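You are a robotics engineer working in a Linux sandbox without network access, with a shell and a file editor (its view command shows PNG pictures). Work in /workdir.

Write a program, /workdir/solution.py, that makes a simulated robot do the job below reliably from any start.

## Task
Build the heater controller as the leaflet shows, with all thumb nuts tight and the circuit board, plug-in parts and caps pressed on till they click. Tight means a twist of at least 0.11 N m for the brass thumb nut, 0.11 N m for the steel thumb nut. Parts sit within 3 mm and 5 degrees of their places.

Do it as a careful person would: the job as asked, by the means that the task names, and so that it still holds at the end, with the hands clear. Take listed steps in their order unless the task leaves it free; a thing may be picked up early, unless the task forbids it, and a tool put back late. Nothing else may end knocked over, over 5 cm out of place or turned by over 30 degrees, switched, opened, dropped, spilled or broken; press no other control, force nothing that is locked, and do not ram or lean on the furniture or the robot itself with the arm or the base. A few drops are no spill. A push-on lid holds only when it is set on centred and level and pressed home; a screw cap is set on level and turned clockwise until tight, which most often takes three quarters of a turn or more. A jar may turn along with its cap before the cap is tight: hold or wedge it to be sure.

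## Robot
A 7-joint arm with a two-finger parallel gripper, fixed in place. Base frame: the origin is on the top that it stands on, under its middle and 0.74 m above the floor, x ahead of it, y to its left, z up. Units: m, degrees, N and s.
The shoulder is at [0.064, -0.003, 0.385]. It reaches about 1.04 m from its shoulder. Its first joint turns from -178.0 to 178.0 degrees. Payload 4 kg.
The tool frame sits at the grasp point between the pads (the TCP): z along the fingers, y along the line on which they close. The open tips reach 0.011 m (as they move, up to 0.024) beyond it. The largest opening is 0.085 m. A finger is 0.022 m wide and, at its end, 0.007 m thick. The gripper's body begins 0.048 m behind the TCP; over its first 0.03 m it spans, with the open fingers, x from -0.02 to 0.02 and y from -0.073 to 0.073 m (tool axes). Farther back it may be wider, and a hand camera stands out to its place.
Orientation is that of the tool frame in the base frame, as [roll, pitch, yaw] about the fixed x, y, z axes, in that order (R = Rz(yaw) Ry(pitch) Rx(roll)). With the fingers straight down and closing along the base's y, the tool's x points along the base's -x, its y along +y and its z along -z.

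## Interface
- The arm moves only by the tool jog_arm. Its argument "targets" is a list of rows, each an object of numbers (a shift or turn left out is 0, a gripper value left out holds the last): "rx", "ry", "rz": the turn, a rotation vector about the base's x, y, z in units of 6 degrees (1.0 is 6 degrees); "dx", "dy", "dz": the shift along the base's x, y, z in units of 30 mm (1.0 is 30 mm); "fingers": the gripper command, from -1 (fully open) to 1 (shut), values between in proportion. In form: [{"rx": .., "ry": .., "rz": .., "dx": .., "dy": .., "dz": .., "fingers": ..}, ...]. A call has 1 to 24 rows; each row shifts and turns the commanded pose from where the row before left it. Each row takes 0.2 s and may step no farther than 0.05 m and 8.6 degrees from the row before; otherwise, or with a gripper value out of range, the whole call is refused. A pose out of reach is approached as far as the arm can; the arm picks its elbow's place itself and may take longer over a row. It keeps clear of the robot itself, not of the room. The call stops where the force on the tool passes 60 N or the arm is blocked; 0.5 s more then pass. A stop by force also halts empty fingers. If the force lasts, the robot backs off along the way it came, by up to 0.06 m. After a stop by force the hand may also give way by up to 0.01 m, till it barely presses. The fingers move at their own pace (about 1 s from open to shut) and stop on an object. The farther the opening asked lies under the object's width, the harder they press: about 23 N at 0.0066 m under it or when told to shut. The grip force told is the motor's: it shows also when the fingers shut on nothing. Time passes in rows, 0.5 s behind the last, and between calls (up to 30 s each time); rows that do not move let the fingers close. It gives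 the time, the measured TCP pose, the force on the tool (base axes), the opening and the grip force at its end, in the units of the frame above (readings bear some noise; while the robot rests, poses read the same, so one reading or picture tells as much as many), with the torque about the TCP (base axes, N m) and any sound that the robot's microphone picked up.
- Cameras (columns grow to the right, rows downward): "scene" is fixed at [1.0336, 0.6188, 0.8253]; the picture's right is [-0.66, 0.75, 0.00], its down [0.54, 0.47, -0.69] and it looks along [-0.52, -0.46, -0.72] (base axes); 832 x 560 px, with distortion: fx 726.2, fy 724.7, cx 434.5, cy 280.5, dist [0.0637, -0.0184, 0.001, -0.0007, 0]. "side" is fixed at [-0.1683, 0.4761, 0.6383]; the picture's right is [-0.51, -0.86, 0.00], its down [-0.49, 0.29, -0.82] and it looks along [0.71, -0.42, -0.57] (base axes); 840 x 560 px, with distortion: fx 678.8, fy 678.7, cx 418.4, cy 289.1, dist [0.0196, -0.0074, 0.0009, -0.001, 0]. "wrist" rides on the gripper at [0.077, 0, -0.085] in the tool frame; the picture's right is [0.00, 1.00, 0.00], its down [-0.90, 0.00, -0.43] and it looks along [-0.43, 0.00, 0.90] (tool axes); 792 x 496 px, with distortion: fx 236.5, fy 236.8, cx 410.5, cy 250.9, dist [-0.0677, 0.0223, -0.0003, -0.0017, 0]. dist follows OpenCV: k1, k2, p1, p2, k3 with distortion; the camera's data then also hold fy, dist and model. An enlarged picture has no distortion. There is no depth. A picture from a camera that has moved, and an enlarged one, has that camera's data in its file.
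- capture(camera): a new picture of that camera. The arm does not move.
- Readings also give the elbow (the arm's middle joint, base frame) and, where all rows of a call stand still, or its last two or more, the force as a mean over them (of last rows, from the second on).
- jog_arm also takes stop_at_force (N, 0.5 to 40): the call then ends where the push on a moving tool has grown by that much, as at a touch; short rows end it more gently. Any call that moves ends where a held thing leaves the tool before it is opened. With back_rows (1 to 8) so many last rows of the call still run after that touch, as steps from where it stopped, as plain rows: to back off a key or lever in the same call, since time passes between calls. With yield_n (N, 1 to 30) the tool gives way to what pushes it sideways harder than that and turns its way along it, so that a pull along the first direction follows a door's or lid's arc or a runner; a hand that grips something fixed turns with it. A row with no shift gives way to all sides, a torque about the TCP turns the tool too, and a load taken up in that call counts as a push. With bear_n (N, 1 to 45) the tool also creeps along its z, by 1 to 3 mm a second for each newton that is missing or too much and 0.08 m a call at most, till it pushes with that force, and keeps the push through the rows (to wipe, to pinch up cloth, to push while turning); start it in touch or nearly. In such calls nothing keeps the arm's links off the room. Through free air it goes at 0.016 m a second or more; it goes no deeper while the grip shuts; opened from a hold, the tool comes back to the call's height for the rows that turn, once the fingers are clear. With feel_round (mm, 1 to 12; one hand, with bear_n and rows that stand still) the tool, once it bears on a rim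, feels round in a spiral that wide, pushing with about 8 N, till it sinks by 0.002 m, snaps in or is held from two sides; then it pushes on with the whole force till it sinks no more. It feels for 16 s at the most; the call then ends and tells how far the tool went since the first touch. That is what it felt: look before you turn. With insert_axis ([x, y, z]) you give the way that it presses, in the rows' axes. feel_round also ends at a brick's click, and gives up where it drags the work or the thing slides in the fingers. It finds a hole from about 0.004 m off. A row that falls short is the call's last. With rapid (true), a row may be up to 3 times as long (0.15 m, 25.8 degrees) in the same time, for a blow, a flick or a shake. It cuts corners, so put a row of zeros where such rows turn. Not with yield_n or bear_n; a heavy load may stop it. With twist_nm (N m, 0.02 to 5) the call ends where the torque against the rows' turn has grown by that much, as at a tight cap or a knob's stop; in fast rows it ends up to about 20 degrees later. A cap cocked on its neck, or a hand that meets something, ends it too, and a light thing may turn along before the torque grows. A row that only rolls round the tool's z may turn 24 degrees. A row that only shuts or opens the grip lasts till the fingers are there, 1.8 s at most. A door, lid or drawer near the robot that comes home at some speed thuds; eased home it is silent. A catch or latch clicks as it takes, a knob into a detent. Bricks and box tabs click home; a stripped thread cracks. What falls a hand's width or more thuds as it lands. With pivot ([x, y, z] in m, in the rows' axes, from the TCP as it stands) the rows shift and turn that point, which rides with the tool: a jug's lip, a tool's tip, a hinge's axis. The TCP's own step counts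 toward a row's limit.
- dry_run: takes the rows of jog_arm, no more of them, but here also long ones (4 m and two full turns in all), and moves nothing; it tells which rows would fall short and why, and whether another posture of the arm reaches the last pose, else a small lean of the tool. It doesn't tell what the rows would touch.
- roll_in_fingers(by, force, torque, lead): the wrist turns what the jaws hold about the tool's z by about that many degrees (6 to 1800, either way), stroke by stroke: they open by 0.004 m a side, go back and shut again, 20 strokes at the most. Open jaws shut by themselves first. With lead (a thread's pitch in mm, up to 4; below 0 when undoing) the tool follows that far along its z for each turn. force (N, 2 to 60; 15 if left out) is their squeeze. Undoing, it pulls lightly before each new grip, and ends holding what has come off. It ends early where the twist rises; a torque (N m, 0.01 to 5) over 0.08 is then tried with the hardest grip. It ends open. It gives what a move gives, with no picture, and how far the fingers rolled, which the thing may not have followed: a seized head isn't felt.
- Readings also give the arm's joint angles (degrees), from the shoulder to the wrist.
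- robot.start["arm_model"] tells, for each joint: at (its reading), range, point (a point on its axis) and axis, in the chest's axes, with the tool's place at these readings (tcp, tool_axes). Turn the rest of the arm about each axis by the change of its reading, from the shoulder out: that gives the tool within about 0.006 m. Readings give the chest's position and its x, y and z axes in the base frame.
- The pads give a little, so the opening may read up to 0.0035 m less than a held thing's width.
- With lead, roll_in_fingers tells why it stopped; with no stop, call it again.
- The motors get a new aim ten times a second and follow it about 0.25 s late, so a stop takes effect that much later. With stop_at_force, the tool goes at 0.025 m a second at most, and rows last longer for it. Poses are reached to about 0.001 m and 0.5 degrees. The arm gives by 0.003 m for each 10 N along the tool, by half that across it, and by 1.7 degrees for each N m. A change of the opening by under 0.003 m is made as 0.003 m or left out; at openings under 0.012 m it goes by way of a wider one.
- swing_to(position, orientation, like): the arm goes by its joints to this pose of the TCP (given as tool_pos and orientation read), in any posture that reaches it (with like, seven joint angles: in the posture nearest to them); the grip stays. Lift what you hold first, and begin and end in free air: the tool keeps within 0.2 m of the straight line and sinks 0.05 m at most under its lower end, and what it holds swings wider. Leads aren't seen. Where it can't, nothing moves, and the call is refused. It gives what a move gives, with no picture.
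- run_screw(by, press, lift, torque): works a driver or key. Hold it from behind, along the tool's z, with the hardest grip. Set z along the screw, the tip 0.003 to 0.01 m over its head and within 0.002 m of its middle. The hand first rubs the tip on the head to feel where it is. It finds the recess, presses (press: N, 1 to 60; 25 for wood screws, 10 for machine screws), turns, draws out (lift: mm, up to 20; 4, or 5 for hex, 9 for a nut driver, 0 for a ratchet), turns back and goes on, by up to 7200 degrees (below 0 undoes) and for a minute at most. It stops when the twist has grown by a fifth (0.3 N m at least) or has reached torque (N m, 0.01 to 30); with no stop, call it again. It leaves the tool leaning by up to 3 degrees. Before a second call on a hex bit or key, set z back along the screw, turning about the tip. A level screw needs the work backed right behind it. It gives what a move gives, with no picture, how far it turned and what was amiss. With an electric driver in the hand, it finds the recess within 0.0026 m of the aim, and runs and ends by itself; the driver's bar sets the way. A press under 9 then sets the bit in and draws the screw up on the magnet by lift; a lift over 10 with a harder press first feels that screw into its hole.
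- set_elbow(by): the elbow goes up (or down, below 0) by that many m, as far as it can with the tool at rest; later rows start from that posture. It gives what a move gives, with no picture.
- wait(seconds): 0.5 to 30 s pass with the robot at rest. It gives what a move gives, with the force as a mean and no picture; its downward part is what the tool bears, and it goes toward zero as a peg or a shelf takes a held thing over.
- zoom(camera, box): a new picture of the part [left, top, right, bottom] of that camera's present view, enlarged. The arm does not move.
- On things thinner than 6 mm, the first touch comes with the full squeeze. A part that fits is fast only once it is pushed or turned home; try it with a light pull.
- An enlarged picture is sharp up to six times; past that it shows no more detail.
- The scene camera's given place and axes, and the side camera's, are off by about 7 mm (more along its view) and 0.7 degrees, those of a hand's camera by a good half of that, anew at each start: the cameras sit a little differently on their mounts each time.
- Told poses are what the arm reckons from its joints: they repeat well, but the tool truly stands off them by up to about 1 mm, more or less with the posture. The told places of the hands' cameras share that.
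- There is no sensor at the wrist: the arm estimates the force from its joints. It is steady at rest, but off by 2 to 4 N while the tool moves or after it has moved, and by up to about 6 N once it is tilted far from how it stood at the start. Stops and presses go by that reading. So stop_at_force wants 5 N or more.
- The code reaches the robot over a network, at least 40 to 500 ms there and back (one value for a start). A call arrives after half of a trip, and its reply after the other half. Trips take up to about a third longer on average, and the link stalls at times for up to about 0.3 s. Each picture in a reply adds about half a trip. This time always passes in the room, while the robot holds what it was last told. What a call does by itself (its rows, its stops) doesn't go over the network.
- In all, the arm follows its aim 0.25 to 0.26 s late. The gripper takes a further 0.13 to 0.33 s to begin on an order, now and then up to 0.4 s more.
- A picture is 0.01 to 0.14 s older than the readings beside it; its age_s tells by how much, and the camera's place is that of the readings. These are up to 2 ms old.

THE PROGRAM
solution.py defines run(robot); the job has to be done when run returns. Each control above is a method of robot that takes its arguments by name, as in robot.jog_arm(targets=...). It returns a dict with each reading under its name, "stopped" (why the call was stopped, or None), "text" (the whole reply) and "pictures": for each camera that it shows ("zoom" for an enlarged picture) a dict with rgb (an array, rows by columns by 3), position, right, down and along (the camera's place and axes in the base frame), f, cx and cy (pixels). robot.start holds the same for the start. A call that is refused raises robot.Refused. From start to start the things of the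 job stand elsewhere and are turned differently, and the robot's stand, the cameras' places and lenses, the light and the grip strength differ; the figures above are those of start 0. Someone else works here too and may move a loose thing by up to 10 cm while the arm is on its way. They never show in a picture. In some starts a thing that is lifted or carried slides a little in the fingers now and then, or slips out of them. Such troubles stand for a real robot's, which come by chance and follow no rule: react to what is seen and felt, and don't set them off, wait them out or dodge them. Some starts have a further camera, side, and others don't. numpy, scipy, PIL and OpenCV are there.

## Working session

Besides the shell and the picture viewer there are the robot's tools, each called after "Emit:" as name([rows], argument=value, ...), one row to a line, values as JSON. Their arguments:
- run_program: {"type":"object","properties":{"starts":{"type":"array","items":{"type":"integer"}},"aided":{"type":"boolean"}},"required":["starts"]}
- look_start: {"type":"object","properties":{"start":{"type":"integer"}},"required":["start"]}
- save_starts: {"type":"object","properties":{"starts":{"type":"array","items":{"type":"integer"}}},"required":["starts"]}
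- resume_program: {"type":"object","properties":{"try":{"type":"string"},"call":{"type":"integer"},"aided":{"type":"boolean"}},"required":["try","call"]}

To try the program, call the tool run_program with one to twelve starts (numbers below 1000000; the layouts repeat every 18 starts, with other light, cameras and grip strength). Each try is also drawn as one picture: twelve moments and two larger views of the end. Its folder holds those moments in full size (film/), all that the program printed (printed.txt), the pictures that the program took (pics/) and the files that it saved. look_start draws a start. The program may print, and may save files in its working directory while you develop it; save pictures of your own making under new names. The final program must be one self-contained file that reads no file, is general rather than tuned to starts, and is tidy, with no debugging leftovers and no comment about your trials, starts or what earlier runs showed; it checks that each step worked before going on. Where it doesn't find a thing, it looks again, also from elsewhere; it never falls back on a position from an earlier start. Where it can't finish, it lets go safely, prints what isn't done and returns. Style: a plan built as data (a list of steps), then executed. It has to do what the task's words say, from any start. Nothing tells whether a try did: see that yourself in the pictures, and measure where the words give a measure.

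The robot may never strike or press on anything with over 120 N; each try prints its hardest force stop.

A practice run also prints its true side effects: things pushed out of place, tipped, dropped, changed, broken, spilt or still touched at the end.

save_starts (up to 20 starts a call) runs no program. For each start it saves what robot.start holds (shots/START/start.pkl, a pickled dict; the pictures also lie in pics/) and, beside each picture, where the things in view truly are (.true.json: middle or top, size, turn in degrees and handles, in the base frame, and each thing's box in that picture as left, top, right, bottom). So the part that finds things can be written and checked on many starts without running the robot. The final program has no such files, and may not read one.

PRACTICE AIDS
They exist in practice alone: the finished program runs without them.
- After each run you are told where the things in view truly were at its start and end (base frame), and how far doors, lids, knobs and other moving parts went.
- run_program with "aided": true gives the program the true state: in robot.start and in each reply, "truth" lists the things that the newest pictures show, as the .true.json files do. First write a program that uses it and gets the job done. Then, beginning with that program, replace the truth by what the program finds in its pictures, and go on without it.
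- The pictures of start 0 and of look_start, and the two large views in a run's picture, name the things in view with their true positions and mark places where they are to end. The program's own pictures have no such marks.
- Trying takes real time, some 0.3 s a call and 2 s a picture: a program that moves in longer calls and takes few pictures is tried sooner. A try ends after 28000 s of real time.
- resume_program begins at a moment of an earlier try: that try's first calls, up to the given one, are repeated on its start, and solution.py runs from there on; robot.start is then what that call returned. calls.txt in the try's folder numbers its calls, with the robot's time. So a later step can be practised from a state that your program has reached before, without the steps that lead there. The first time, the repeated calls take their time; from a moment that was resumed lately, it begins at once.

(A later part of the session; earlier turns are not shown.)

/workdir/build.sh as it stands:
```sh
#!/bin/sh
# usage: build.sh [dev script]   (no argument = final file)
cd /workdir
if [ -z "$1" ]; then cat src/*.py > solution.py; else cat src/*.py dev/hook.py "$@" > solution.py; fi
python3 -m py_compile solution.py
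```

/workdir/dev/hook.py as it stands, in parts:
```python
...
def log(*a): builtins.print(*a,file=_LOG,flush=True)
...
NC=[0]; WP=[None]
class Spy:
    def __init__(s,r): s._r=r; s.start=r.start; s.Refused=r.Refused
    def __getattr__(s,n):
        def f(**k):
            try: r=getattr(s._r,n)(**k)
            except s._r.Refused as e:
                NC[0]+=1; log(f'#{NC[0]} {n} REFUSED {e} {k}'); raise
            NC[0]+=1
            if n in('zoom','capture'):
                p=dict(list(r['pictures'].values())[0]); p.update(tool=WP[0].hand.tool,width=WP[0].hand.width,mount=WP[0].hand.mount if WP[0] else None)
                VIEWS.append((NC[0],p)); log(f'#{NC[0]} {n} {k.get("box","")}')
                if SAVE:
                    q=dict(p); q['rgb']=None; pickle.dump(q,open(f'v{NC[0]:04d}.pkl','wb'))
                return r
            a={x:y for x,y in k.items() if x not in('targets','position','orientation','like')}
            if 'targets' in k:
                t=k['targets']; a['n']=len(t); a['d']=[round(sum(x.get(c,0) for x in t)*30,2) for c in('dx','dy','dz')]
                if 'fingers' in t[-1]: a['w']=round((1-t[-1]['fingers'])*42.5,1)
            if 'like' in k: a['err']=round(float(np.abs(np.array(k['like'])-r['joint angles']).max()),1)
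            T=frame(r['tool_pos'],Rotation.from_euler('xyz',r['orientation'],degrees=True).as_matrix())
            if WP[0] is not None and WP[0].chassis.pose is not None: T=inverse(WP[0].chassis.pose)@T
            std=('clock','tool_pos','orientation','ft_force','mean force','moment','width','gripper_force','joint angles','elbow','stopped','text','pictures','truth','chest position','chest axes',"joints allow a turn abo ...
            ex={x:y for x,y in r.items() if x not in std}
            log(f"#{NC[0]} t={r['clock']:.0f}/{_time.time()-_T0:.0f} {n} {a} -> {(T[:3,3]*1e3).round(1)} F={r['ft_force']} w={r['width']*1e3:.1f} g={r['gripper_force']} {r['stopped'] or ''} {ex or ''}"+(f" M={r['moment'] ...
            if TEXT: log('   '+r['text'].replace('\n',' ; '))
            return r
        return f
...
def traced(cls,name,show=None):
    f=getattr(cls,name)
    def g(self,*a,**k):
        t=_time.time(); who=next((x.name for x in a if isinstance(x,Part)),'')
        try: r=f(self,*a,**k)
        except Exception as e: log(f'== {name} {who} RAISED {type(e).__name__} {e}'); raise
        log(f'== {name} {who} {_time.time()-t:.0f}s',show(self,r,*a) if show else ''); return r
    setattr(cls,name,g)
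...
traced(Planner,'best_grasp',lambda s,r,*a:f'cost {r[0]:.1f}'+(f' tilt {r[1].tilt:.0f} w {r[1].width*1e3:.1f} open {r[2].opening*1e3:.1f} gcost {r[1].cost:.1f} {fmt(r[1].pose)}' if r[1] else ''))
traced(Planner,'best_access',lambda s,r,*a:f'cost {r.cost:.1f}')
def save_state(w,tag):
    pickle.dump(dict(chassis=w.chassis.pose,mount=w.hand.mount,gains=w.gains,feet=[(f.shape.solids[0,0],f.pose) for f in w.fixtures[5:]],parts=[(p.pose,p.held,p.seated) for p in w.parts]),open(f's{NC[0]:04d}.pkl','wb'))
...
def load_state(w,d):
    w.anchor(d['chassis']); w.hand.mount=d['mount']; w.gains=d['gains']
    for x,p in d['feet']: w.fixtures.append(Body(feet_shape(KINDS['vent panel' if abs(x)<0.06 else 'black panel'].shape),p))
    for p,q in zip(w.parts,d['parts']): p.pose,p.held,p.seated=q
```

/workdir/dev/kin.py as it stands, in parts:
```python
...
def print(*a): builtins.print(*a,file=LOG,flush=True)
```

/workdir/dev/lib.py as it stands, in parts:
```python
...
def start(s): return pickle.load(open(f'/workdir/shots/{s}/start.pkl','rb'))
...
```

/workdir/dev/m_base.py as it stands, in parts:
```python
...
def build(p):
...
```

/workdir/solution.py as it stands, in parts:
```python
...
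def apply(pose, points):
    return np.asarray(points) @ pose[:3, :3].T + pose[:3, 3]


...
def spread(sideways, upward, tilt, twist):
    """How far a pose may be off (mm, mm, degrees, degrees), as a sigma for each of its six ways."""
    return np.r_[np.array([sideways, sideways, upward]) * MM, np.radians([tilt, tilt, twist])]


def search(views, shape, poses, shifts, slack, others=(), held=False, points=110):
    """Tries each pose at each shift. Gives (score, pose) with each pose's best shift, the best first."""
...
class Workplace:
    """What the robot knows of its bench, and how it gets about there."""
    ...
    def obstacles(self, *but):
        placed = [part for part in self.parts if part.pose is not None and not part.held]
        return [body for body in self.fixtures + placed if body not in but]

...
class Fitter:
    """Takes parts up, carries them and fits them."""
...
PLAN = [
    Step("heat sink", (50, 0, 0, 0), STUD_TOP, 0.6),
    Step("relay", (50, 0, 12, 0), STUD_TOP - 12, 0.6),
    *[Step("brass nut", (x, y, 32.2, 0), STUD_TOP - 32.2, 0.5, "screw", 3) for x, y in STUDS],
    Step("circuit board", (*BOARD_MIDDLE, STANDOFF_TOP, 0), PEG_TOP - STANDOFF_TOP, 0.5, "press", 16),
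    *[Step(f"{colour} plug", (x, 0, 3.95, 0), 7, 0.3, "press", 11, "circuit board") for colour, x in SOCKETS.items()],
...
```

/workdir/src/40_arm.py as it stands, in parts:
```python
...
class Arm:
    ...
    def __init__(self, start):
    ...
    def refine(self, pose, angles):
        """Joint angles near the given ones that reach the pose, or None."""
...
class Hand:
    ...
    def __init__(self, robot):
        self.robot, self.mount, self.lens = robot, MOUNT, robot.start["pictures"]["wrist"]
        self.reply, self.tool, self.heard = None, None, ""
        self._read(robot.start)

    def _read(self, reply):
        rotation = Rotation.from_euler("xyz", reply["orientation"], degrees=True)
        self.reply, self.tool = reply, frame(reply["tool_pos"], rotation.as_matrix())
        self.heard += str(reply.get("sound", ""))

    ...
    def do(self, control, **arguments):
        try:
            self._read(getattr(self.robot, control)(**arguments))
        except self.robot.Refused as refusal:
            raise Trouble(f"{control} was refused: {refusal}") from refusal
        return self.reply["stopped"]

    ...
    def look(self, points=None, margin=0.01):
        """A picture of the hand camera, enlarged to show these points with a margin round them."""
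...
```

```bash
cd /workdir
python3 - <<'E'
p='/workdir/dev/hook.py'; s=open(p).read()
s=s.replace("traced(Planner,'best_access',lambda s,r,*a:f'cost {r.cost:.1f}')\n","")
s=s.replace("ex={x:y for x,y in r.items() if x not in std}","ex={x:y for x,y in r.items() if x not in std and not x.startswith('stopped')}")
s=s.replace("{r['stopped'] or ''}","{(r['stopped'] or '').replace('the force on the tool changed by as much as was asked','TOUCH').split('; the commanded')[0]}")
s=s.replace("class Spy:\n    def __init__(s,r): s._r=r; s.start=r.start; s.Refused=r.Refused","STATE=None\nclass Spy:\n    def __init__(s,r):\n        s._r=r; s.start=r.start; s.Refused=r.Refused\n        if STATE:\n            s.start=dict(STATE['start'],**{k:v for k,v in r.start.items() if k!='pictures'}); s.start['pictures']['wrist']['rgb']=np.zeros((496,792,3)); NC[0]=STATE['call']")
open(p,'w').write(s)
p='/workdir/src/40_arm.py'; s=open(p).read()
s=s.replace('reply.get("sound", "")','reply.get("heard", "")')
open(p,'w').write(s)
E
cat > dev/resume.py <<'E'
import sys,pickle,base64,os,re
d,c,script=sys.argv[1],int(sys.argv[2]),sys.argv[3]
st=pickle.load(open(f'{d}/s{c:04d}.pkl','rb')); n=int(re.search(r'start(\d+)',d).group(1))
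s0=st.get('start') or pickle.load(open(f'/workdir/shots/{n%18}/start.pkl','rb'))
w=dict(s0['pictures']['wrist']); w['rgb']=None
st['start']={k:v for k,v in s0.items() if k not in('pictures','text','truth')}; st['start']['pictures']={'wrist':w}; st['call']=c
open('/tmp/state.py','w').write(f"import base64\nSTATE=pickle.loads(base64.b64decode({base64.b64encode(pickle.dumps(st))!r}))\n")
os.system(f'./build.sh /tmp/state.py {script}')
E
cat > dev/lg.sh <<'E'
#!/bin/bash
# lg.sh RUN FROM TO : compact log between two call numbers
awk -v a=$2 -v b=$3 '/^#[0-9]/{n=substr($1,2)+0} n>=a&&n<=b' $1/log.txt | grep -v -E "zoom|best_access|^     [a-z]" | sed -E "s/ t=[0-9]+\/[0-9]+//; s/jog_arm //; s/'n': //; s/'d': //; s/\[0, 0, 0\], //; s/stop_at_force/saf/; s/'//g; s/ g=[0-9.-]+//; s/ +$//" | cut -c1-${4:-170}
E
chmod +x dev/lg.sh; dev/lg.sh runs/008_start0 150 167 | grep -v "fit\[see"; dev/lg.sh runs/008_start0 255 271| grep -v "fit\[see"; dev/lg.sh runs/008_start0 286 305| grep -v "fit\[see"
cat > dev/x_b.py <<'E'
def run(robot):
    w=Workplace(Spy(robot),[s.part for s in PLAN]); WP[0]=w; h=w.hand; f=Fitter(w); load_state(w,STATE)
    part=w.held; part.pose,part.held=h.tool@part.pose,False
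    for k in range(5):
        r=h.do('roll_in_fingers',by=900,force=15,torque=0.15,lead=0.8); log(h.reply['text'][-400:])
        v=h.look(apply(part.pose,part.shape.corners),0.01); refine([v],part,spread(.3,3,1,1),w.obstacles(part),0.002)
        if r: break
E
python3 dev/resume.py runs/008_start0 167 dev/x_b.py
```

```text
#150 swing_to {err: 0.2} -> [-58.5 163.6  79.8] F=[1.3, -0.4, 0.2] w=84.8
   fit[inspect] brass nut 0.91 moved [0.79 0.69 0.85 | -0.21 -0.22 2.91] at [-48.14 156.33 -5.77 | 0.21 -0.05 -67.75]
== inspect brass nut 4s True [-48.14 156.33 -5.77 | 0.21 -0.05 -67.75] lean 0
== best_grasp brass nut 2s cost 9.1 tilt 0 w 18.0 open 30.0 gcost 7.5 [-0.00 0.00 28.21 | 180.00 0.00 75.00]
#152 {1, w: 30.0} -> [-58.5 163.6  79.8] F=[1.2, -0.2, 0.2] w=30.4
#153 swing_to {err: 0.5} -> [-48.4 155.8  67.1] F=[0.9, 1.5, 0.1] w=30.4
   fit[take] brass nut 0.84 moved [0.20 -0.12 -0.01 | -0.02 0.04 -0.04] at [-47.94 156.21 -5.78 | 0.16 -0.05 -67.79]
#155 {3, [0.29, -0.06, -24.6]} -> [-48.2 156.2  43. ] F=[1.3, 0.3, 2.4] w=30.4
#156 {saf: 12, 5, [0.14, -0.03, -20.55]} -> [-47.9 156.4  22. ] F=[0.7, -0.5, 1.2] w=30.4
#157 {1, w: 0.0} -> [-47.9 156.4  22.2] F=[0.7, -0.8, 1.3] w=17.5
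#158 {5, [0.0, 0.0, 20.0]} -> [-48.3 156.   42.3] F=[1.5, 0.7, -1.8] w=17.5
#159 {4, [0.0, 0.0, 71.03]} -> [-48.4 156.6 113.2] F=[2.2, 0.0, -1.9] w=17.5
#### STATE 160 fetched brass nut
#161 swing_to {err: 1.4} -> [50.2 24.3 91.4] F=[0.7, 0.7, 0.2] w=17.5
   fit[align] body 0.75 moved [0.06 -0.25 0.20 | -0.01 -0.01 0.08] at [0.06 -0.25 0.20 | -0.01 -0.01 0.08]
#164 {3, [-0.45, -0.55, -19.63]} -> [49.6 23.6 71.2] F=[1.3, 0.0, -1.0] w=17.5
   fit[align] body 0.67 moved [-0.02 -0.47 0.21 | -0.01 -0.01 0.07] at [-0.02 -0.47 0.21 | -0.01 -0.01 0.07]
#167 {saf: 7, 4, [0.0, 0.0, -13.05]} -> [50.9 23.4 65.6] F=[1.6, 0.3, -0.5] w=16.8 stopped in row 4: the force on the tool changed by as much as was asked; the commanded 
HEIGHT brass nut 4.935849660501438
#### STATE 167 put brass nut
#255 {1, w: 29.9} -> [-60.3 163.5  87.2] F=[0.8, -0.8, -0.2] w=30.0
#256 swing_to {err: 0.7} -> [-49.7 155.   73. ] F=[0.8, 1.9, -0.1] w=30.0
   fit[take] red plug 0.91 moved [0.04 0.24 0.01 | 0.20 -0.12 0.45] at [-50.87 154.16 -6.11 | -0.33 -1.16 -121.19]
#258 {3, [-0.12, -0.41, -24.46]} -> [-49.6 155.2  48.3] F=[0.5, 1.2, -1.1] w=30.0
#259 {saf: 12, 5, [-0.78, -0.58, -19.98]} -> [-49.9 154.7  28.7] F=[1.6, 2.1, -0.7] w=30.0
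#260 {1, w: 0.0} -> [-50.2 154.6  28.4] F=[1.3, 2.1, -0.7] w=18.2
#261 {5, [0.0, 0.0, 20.0]} -> [-50.  154.5  48.7] F=[2.1, 0.3, -3.2] w=18.2
#262 {4, [0.0, 0.0, 71.07]} -> [-50.6 154.6 120. ] F=[0.6, 0.8, -1.6] w=18.2
#### STATE 263 fetched red plug
#264 swing_to {err: 0.2} -> [ 40.6  78.4 233.2] F=[1.7, 1.5, -1.7] w=18.2
#265 swing_to {err: 0.2} -> [  1.8 -20.7  75.4] F=[1.9, 0.8, 0.0] w=18.2
   fit[align] body 0.92 moved [-0.18 -0.02 -0.09 | -0.00 -0.00 0.00] at [-30.44 -19.84 8.52 | 0.18 -0.01 0.06]
#268 {3, [-0.08, -0.08, -19.14]} -> [  1.9 -20.4  56.6] F=[0.3, 1.4, 0.0] w=18.2
   fit[align] body 0.91 moved [-0.26 0.00 -0.02 | -0.00 0.00 -0.01] at [-30.52 -19.82 8.59 | 0.18 -0.01 0.05]
#271 {saf: 7, 3, [0.0, 0.0, -11.6]} -> [  1.9 -20.6  53.5] F=[0.6, 1.4, 1.8] w=18.2 stopped in row 3: the force on the tool changed by as much as was asked; the commanded
HEIGHT red plug 6.593174150268929
#### STATE 271 put red plug
#286 swing_to {err: 0.4} -> [-173.5  -55.   123.8] F=[1.8, 0.0, 0.6] w=85.1
#288 swing_to {err: 0.2} -> [-201.7   40.2  104.6] F=[-1.2, 1.2, 0.3] w=85.1
   fit[inspect] silver panel 0.91 moved [1.04 -1.06 -0.40 | -0.70 -0.38 -0.06] at [-234.68 -43.62 -6.68 | -2.82 0.07 -0.04]
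== inspect silver panel 3s True [-234.68 -43.62 -6.68 | -2.82 0.07 -0.04] lean 3
== best_grasp silver panel 1s cost 17.5 tilt 15 w 2.9 open 14.8 gcost 2.3 [4.17 0.00 52.53 | 180.00 15.00 0.00]
#290 {1, w: 14.8} -> [-201.7   39.8  104.6] F=[-1.1, 1.6, 0.5] w=14.5
#291 swing_to {err: 1.6} -> [-218.2  -39.3   89.2] F=[0.0, 2.7, -0.9] w=14.5
   fit[take] silver panel 0.88 moved [-0.50 0.46 0.02 | 0.25 -0.01 0.10] at [-235.18 -43.16 -6.65 | -2.57 0.06 0.06]
#293 {3, [-7.12, -1.28, -23.92]} -> [-226.   -39.7   65. ] F=[0.3, 0.6, 1.1] w=14.5
#294 {saf: 12, 4, [-4.99, -1.14, -19.23]} -> [-230.9  -41.9   45.7] F=[-0.1, 1.3, 0.5] w=14.5
#295 {1, w: 0.0} -> [-230.8  -41.4   45.8] F=[0.2, 1.2, 0.0] w=3.3
#296 {5, [0.0, 0.0, 20.0]} -> [-231.   -41.4   66.1] F=[0.8, 0.4, -4.0] w=2.6
#297 {4, [0.0, 0.0, 72.0]} -> [-231.1  -41.2  138.3] F=[0.3, 1.3, -1.5] w=2.6
#### STATE 298 fetched silver panel
#299 swing_to {err: 1.2} -> [  4.4  59.9 124.5] F=[1.2, 1.2, -1.1] w=2.6
   fit[align] body 0.71 moved [-0.20 0.28 0.09 | -0.01 0.01 0.34] at [-0.20 0.28 0.09 | -0.01 0.01 0.34]
#302 {3, [-0.86, 0.38, -19.5]} -> [  3.9  60.1 105.1] F=[1.7, 2.7, -1.1] w=2.6
   fit[align] body 0.76 moved [-0.12 0.34 0.08 | -0.01 0.01 0.32] at [-0.12 0.34 0.08 | -0.01 0.01 0.32]
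#305 {saf: 7, 14, [0.0, 0.0, -54.66]} -> [ 3.7 60.2 52.7] F=[0.9, 1.4, 3.3] w=2.6
HEIGHT silver panel 0.18904691450797456
#### STATE 305 put silver panel
```

Emit:
resume_program(try="008_start0", call=167)

```text
start 0: the program ran to its end; ended at 510 s after 6 calls; force stops 0; side effects: none; picture: runs/009_start0/film.png
truly, at the start (base frame, m): gold heat sink middle [0.882, 0.109, 0.017], turned -100.0 degrees; white relay middle [0.759, 0.179, 0.021], turned 172.0 degrees; silver socket panel middle [0.287, -0.051, 0.036], turned -180.0 degrees; black mains panel middle [0.287, -0.109, 0.036], turned -180.0 degrees; teal vent panel middle [0.307, 0.056, 0.036], turned -180.0 degrees; teal vent panel middle [0.267, 0.003, 0.036], turned -180.0 degrees; black controller lid middle [0.76, -0.045, 0.027], turned -180.0 degrees; brass thumb nut middle [0.398, -0.087, 0.017], turned -86.0 degrees; brass thumb nut middle [0.281, 0.201, 0.006], turned 33.0 degrees; green circuit board middle [0.322, 0.13, 0.024], turned -180.0 degrees; red fuse middle [0.393, -0.044, 0.018], turned -136.0 degrees; blue timer module middle [0.756, 0.107, 0.018], turned -72.0 degrees; yellow capacitor middle [0.509, 0.099, 0.018], turned -100.0 degrees; purple sensor module middle [0.394, 0.127, 0.018], turned -38.0 degrees; steel thumb nut middle [0.427, 0.17, 0.017], turned 115.0 degrees; steel thumb nut middle [0.352, 0.183, 0.017], turned 116.0 degrees
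truly, at the end (base frame, m): gold heat sink middle [0.571, -0.009, 0.024], turned -180.0 degrees; white relay middle [0.572, -0.009, 0.04], turned -179.0 degrees; silver socket panel middle [0.287, -0.049, 0.036], turned -180.0 degrees; black mains panel middle [0.287, -0.111, 0.036], turned -180.0 degrees; teal vent panel middle [0.307, 0.056, 0.036], turned -180.0 degrees; teal vent panel middle [0.267, 0.003, 0.036], turned -180.0 degrees; black controller lid middle [0.76, -0.045, 0.027], turned -180.0 degrees; brass thumb nut middle [0.398, -0.087, 0.017], turned -86.0 degrees; brass thumb nut middle [0.571, 0.016, 0.056], turned -63.0 degrees; green circuit board middle [0.322, 0.13, 0.024], turned -180.0 degrees; red fuse middle [0.393, -0.044, 0.018], turned -136.0 degrees; blue timer module middle [0.756, 0.107, 0.018], turned -72.0 degrees; yellow capacitor middle [0.509, 0.099, 0.018], turned -100.0 degrees; purple sensor module middle [0.394, 0.127, 0.018], turned -39.0 degrees; steel thumb nut middle [0.427, 0.17, 0.017], turned 115.0 degrees; steel thumb nut middle [0.352, 0.183, 0.017], turned 116.0 degrees
```

```bash
cd /workdir && grep -v zoom runs/009_start0/log.txt | sed -E 's/.*chest axes: [^;]*;//' | cut -c1-420
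```

```text
#168 t=398/152 roll_in_fingers {'by': 900, 'force': 15, 'torque': 0.15, 'lead': 0.8} -> [49.  25.6 64. ] F=[0.3, 0.3, 0.2] w=26.1 g=0.2  {'fingers rolled': 900.0, 'strokes': 6} M=[-0.01, -0.27, -0.03]
 0.0163, 0.0816]
orientation: [-179.3, 0.7, -165.5]
ft_force: [0.3, 0.3, 0.2]
mean force: [0.4, 0.36, 0.28]
moment: [-0.01, -0.27, -0.03]
width: 0.0261
gripper_force: 0.2
joint angles: [26.1, 57.2, 40.7, 95.2, -48.8, 45.9, -128.6]
elbow: [0.3832, 0.1502, 0.609]
chest position: [-0.0001, 0.0001, 0.3848]
chest axes: [[1.0, 0.0, 0.0], [0.0, 1.0, 0.0], [0.0, 0.0, 1.0]]
fingers rolled: 900.0
strokes: 6
   fit[run] brass nut 0.22 moved [0.04 -0.50 0.17 | 0.89 -0.24 -0.00] at [50.54 23.00 37.52 | 0.78 0.78 -59.86]
#170 t=469/197 roll_in_fingers {'by': 900, 'force': 15, 'torque': 0.15, 'lead': 0.8} -> [48.9 25.1 62.1] F=[1.0, 1.4, 1.6] w=26.1 g=0.0  {'fingers rolled': 900.0, 'strokes': 6} M=[-0.29, 0.1, -0.08]
, 0.0158, 0.0797]
orientation: [-179.1, 0.6, -165.9]
ft_force: [1.0, 1.4, 1.6]
mean force: [1.04, 1.43, 1.63]
moment: [-0.29, 0.1, -0.08]
width: 0.0261
gripper_force: 0.0
joint angles: [26.0, 57.3, 40.3, 95.3, -48.5, 45.4, -129.3]
elbow: [0.3832, 0.1502, 0.609]
chest position: [-0.0001, 0.0001, 0.3848]
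chest axes: [[1.0, 0.0, 0.0], [0.0, 1.0, 0.0], [0.0, 0.0, 1.0]]
fingers rolled: 900.0
strokes: 6
   fit[run] brass nut 0.18 moved [0.02 -0.21 -0.89 | 0.33 -0.17 -0.00] at [50.56 22.80 36.63 | 1.09 0.98 -59.86]
#172 t=510/222 roll_in_fingers {'by': 900, 'force': 15, 'torque': 0.15, 'lead': 0.8} -> [48.9 24.8 61.7] F=[0.3, 1.2, 0.4] w=26.1 g=0.1 the twist at the wrist rose to the torque asked for {'fingers rolled': 376.0, 'strokes': 4} M=[-0.37, 0.1, 0.09]
rce: [0.3, 1.2, 0.4]
mean force: [0.22, 1.12, 0.55]
moment: [-0.37, 0.1, 0.09]
width: 0.0261
gripper_force: 0.1
joint angles: [20.9, 54.8, 31.7, 94.9, -40.1, 41.4, -99.5]
elbow: [0.3849, 0.118, 0.625]
chest position: [-0.0001, 0.0001, 0.3848]
chest axes: [[1.0, 0.0, 0.0], [0.0, 1.0, 0.0], [0.0, 0.0, 1.0]]
fingers rolled: 376.0
strokes: 4
stopped: the twist at the wrist rose to the torque asked for
   fit[run] brass nut 0.09 moved [0.33 -0.34 -0.31 | 0.99 0.42 0.02] at [50.89 22.46 36.33 | 1.22 2.05 -59.84]
```

```bash
cd /workdir && tail -3 runs/009_start0/calls.txt | cut -c1-200; cat > solution.py <<'E'
import numpy as np
def run(robot):
    def show(tag,r): print(tag,r['stopped'],r.get('heard'),r.get('fingers rolled'),r['orientation'][2],r['moment'],r['width'])
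    show('shut',robot.jog_arm(targets=[{'fingers':1}]))
    show('wait',robot.wait(seconds=1))
    for k in range(8):
        show('turn',robot.jog_arm(targets=[{'rz':-0.25},{},{},{}]))
    show('open',robot.jog_arm(targets=[{'fingers':0.35}]))
    for t in (0.2,0.3,0.45):
        show(t,robot.roll_in_fingers(by=180,force=15,torque=t,lead=0.8))
E
```

```text
171 469.5 s zoom
172 509.5 s roll_in_fingers
173 509.6 s zoom
```

Emit:
resume_program(try="009_start0", call=173)

```text
start 0: the program ran to its end; ended at 595 s after 14 calls; force stops 0; side effects: none; picture: runs/010_start0/film.png
truly, at the start (base frame, m): gold heat sink middle [0.882, 0.109, 0.017], turned -100.0 degrees; white relay middle [0.759, 0.179, 0.021], turned 172.0 degrees; silver socket panel middle [0.287, -0.051, 0.036], turned -180.0 degrees; black mains panel middle [0.287, -0.109, 0.036], turned -180.0 degrees; teal vent panel middle [0.307, 0.056, 0.036], turned -180.0 degrees; teal vent panel middle [0.267, 0.003, 0.036], turned -180.0 degrees; black controller lid middle [0.76, -0.045, 0.027], turned -180.0 degrees; brass thumb nut middle [0.398, -0.087, 0.017], turned -86.0 degrees; brass thumb nut middle [0.281, 0.201, 0.006], turned 33.0 degrees; green circuit board middle [0.322, 0.13, 0.024], turned -180.0 degrees; red fuse middle [0.393, -0.044, 0.018], turned -136.0 degrees; blue timer module middle [0.756, 0.107, 0.018], turned -72.0 degrees; yellow capacitor middle [0.509, 0.099, 0.018], turned -100.0 degrees; purple sensor module middle [0.394, 0.127, 0.018], turned -38.0 degrees; steel thumb nut middle [0.427, 0.17, 0.017], turned 115.0 degrees; steel thumb nut middle [0.352, 0.183, 0.017], turned 116.0 degrees
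truly, at the end (base frame, m): gold heat sink middle [0.571, -0.009, 0.024], turned -180.0 degrees; white relay middle [0.572, -0.009, 0.04], turned -179.0 degrees; silver socket panel middle [0.287, -0.049, 0.036], turned 180.0 degrees; black mains panel middle [0.287, -0.111, 0.036], turned 180.0 degrees; teal vent panel middle [0.307, 0.056, 0.036], turned 180.0 degrees; teal vent panel middle [0.267, 0.003, 0.036], turned 180.0 degrees; black controller lid middle [0.76, -0.045, 0.027], turned 180.0 degrees; brass thumb nut middle [0.398, -0.087, 0.017], turned -86.0 degrees; brass thumb nut middle [0.571, 0.016, 0.056], turned -77.0 degrees; green circuit board middle [0.322, 0.13, 0.024], turned 180.0 degrees; red fuse middle [0.393, -0.044, 0.018], turned -136.0 degrees; blue timer module middle [0.756, 0.107, 0.018], turned -72.0 degrees; yellow capacitor middle [0.509, 0.099, 0.018], turned -100.0 degrees; purple sensor module middle [0.394, 0.127, 0.018], turned -39.0 degrees; steel thumb nut middle [0.427, 0.17, 0.017], turned 115.0 degrees; steel thumb nut middle [0.352, 0.183, 0.017], turned 115.0 degrees
shut None None None -130.1 [-0.35, 0.09, 0.08] 0.0168
wait None None None -130.1 [-0.32, 0.16, 0.15] 0.0168
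turn None None None -131.5 [-0.29, -0.06, 0.15] 0.0168
turn None None None -132.9 [-0.53, 0.05, -0.07] 0.0168
turn None None None -134.7 [-0.49, -0.25, 0.16] 0.0168
turn None None None -136.1 [-0.41, -0.04, 0.05] 0.0168
turn None None None -137.5 [-0.19, 0.07, -0.04] 0.0168
turn None None None -138.8 [-0.17, -0.04, 0.06] 0.0168
turn None None None -140.7 [-0.22, 0.04, 0.1] 0.0168
turn None None None -142.1 [-0.1, 0.06, -0.04] 0.0168
open None None None -142.1 [-0.17, 0.02, -0.14] 0.0281
0.2 the twist at the wrist rose to the torque asked for None 76.0 -53.8 [-0.3, -0.01, -0.19] 0.0261
0.3 None None 180.0 -53.5 [-0.21, 0.12, -0.1] 0.0261
0.45 None None 180.0 -53.3 [-0.08, 0.21, -0.2] 0.0261
```

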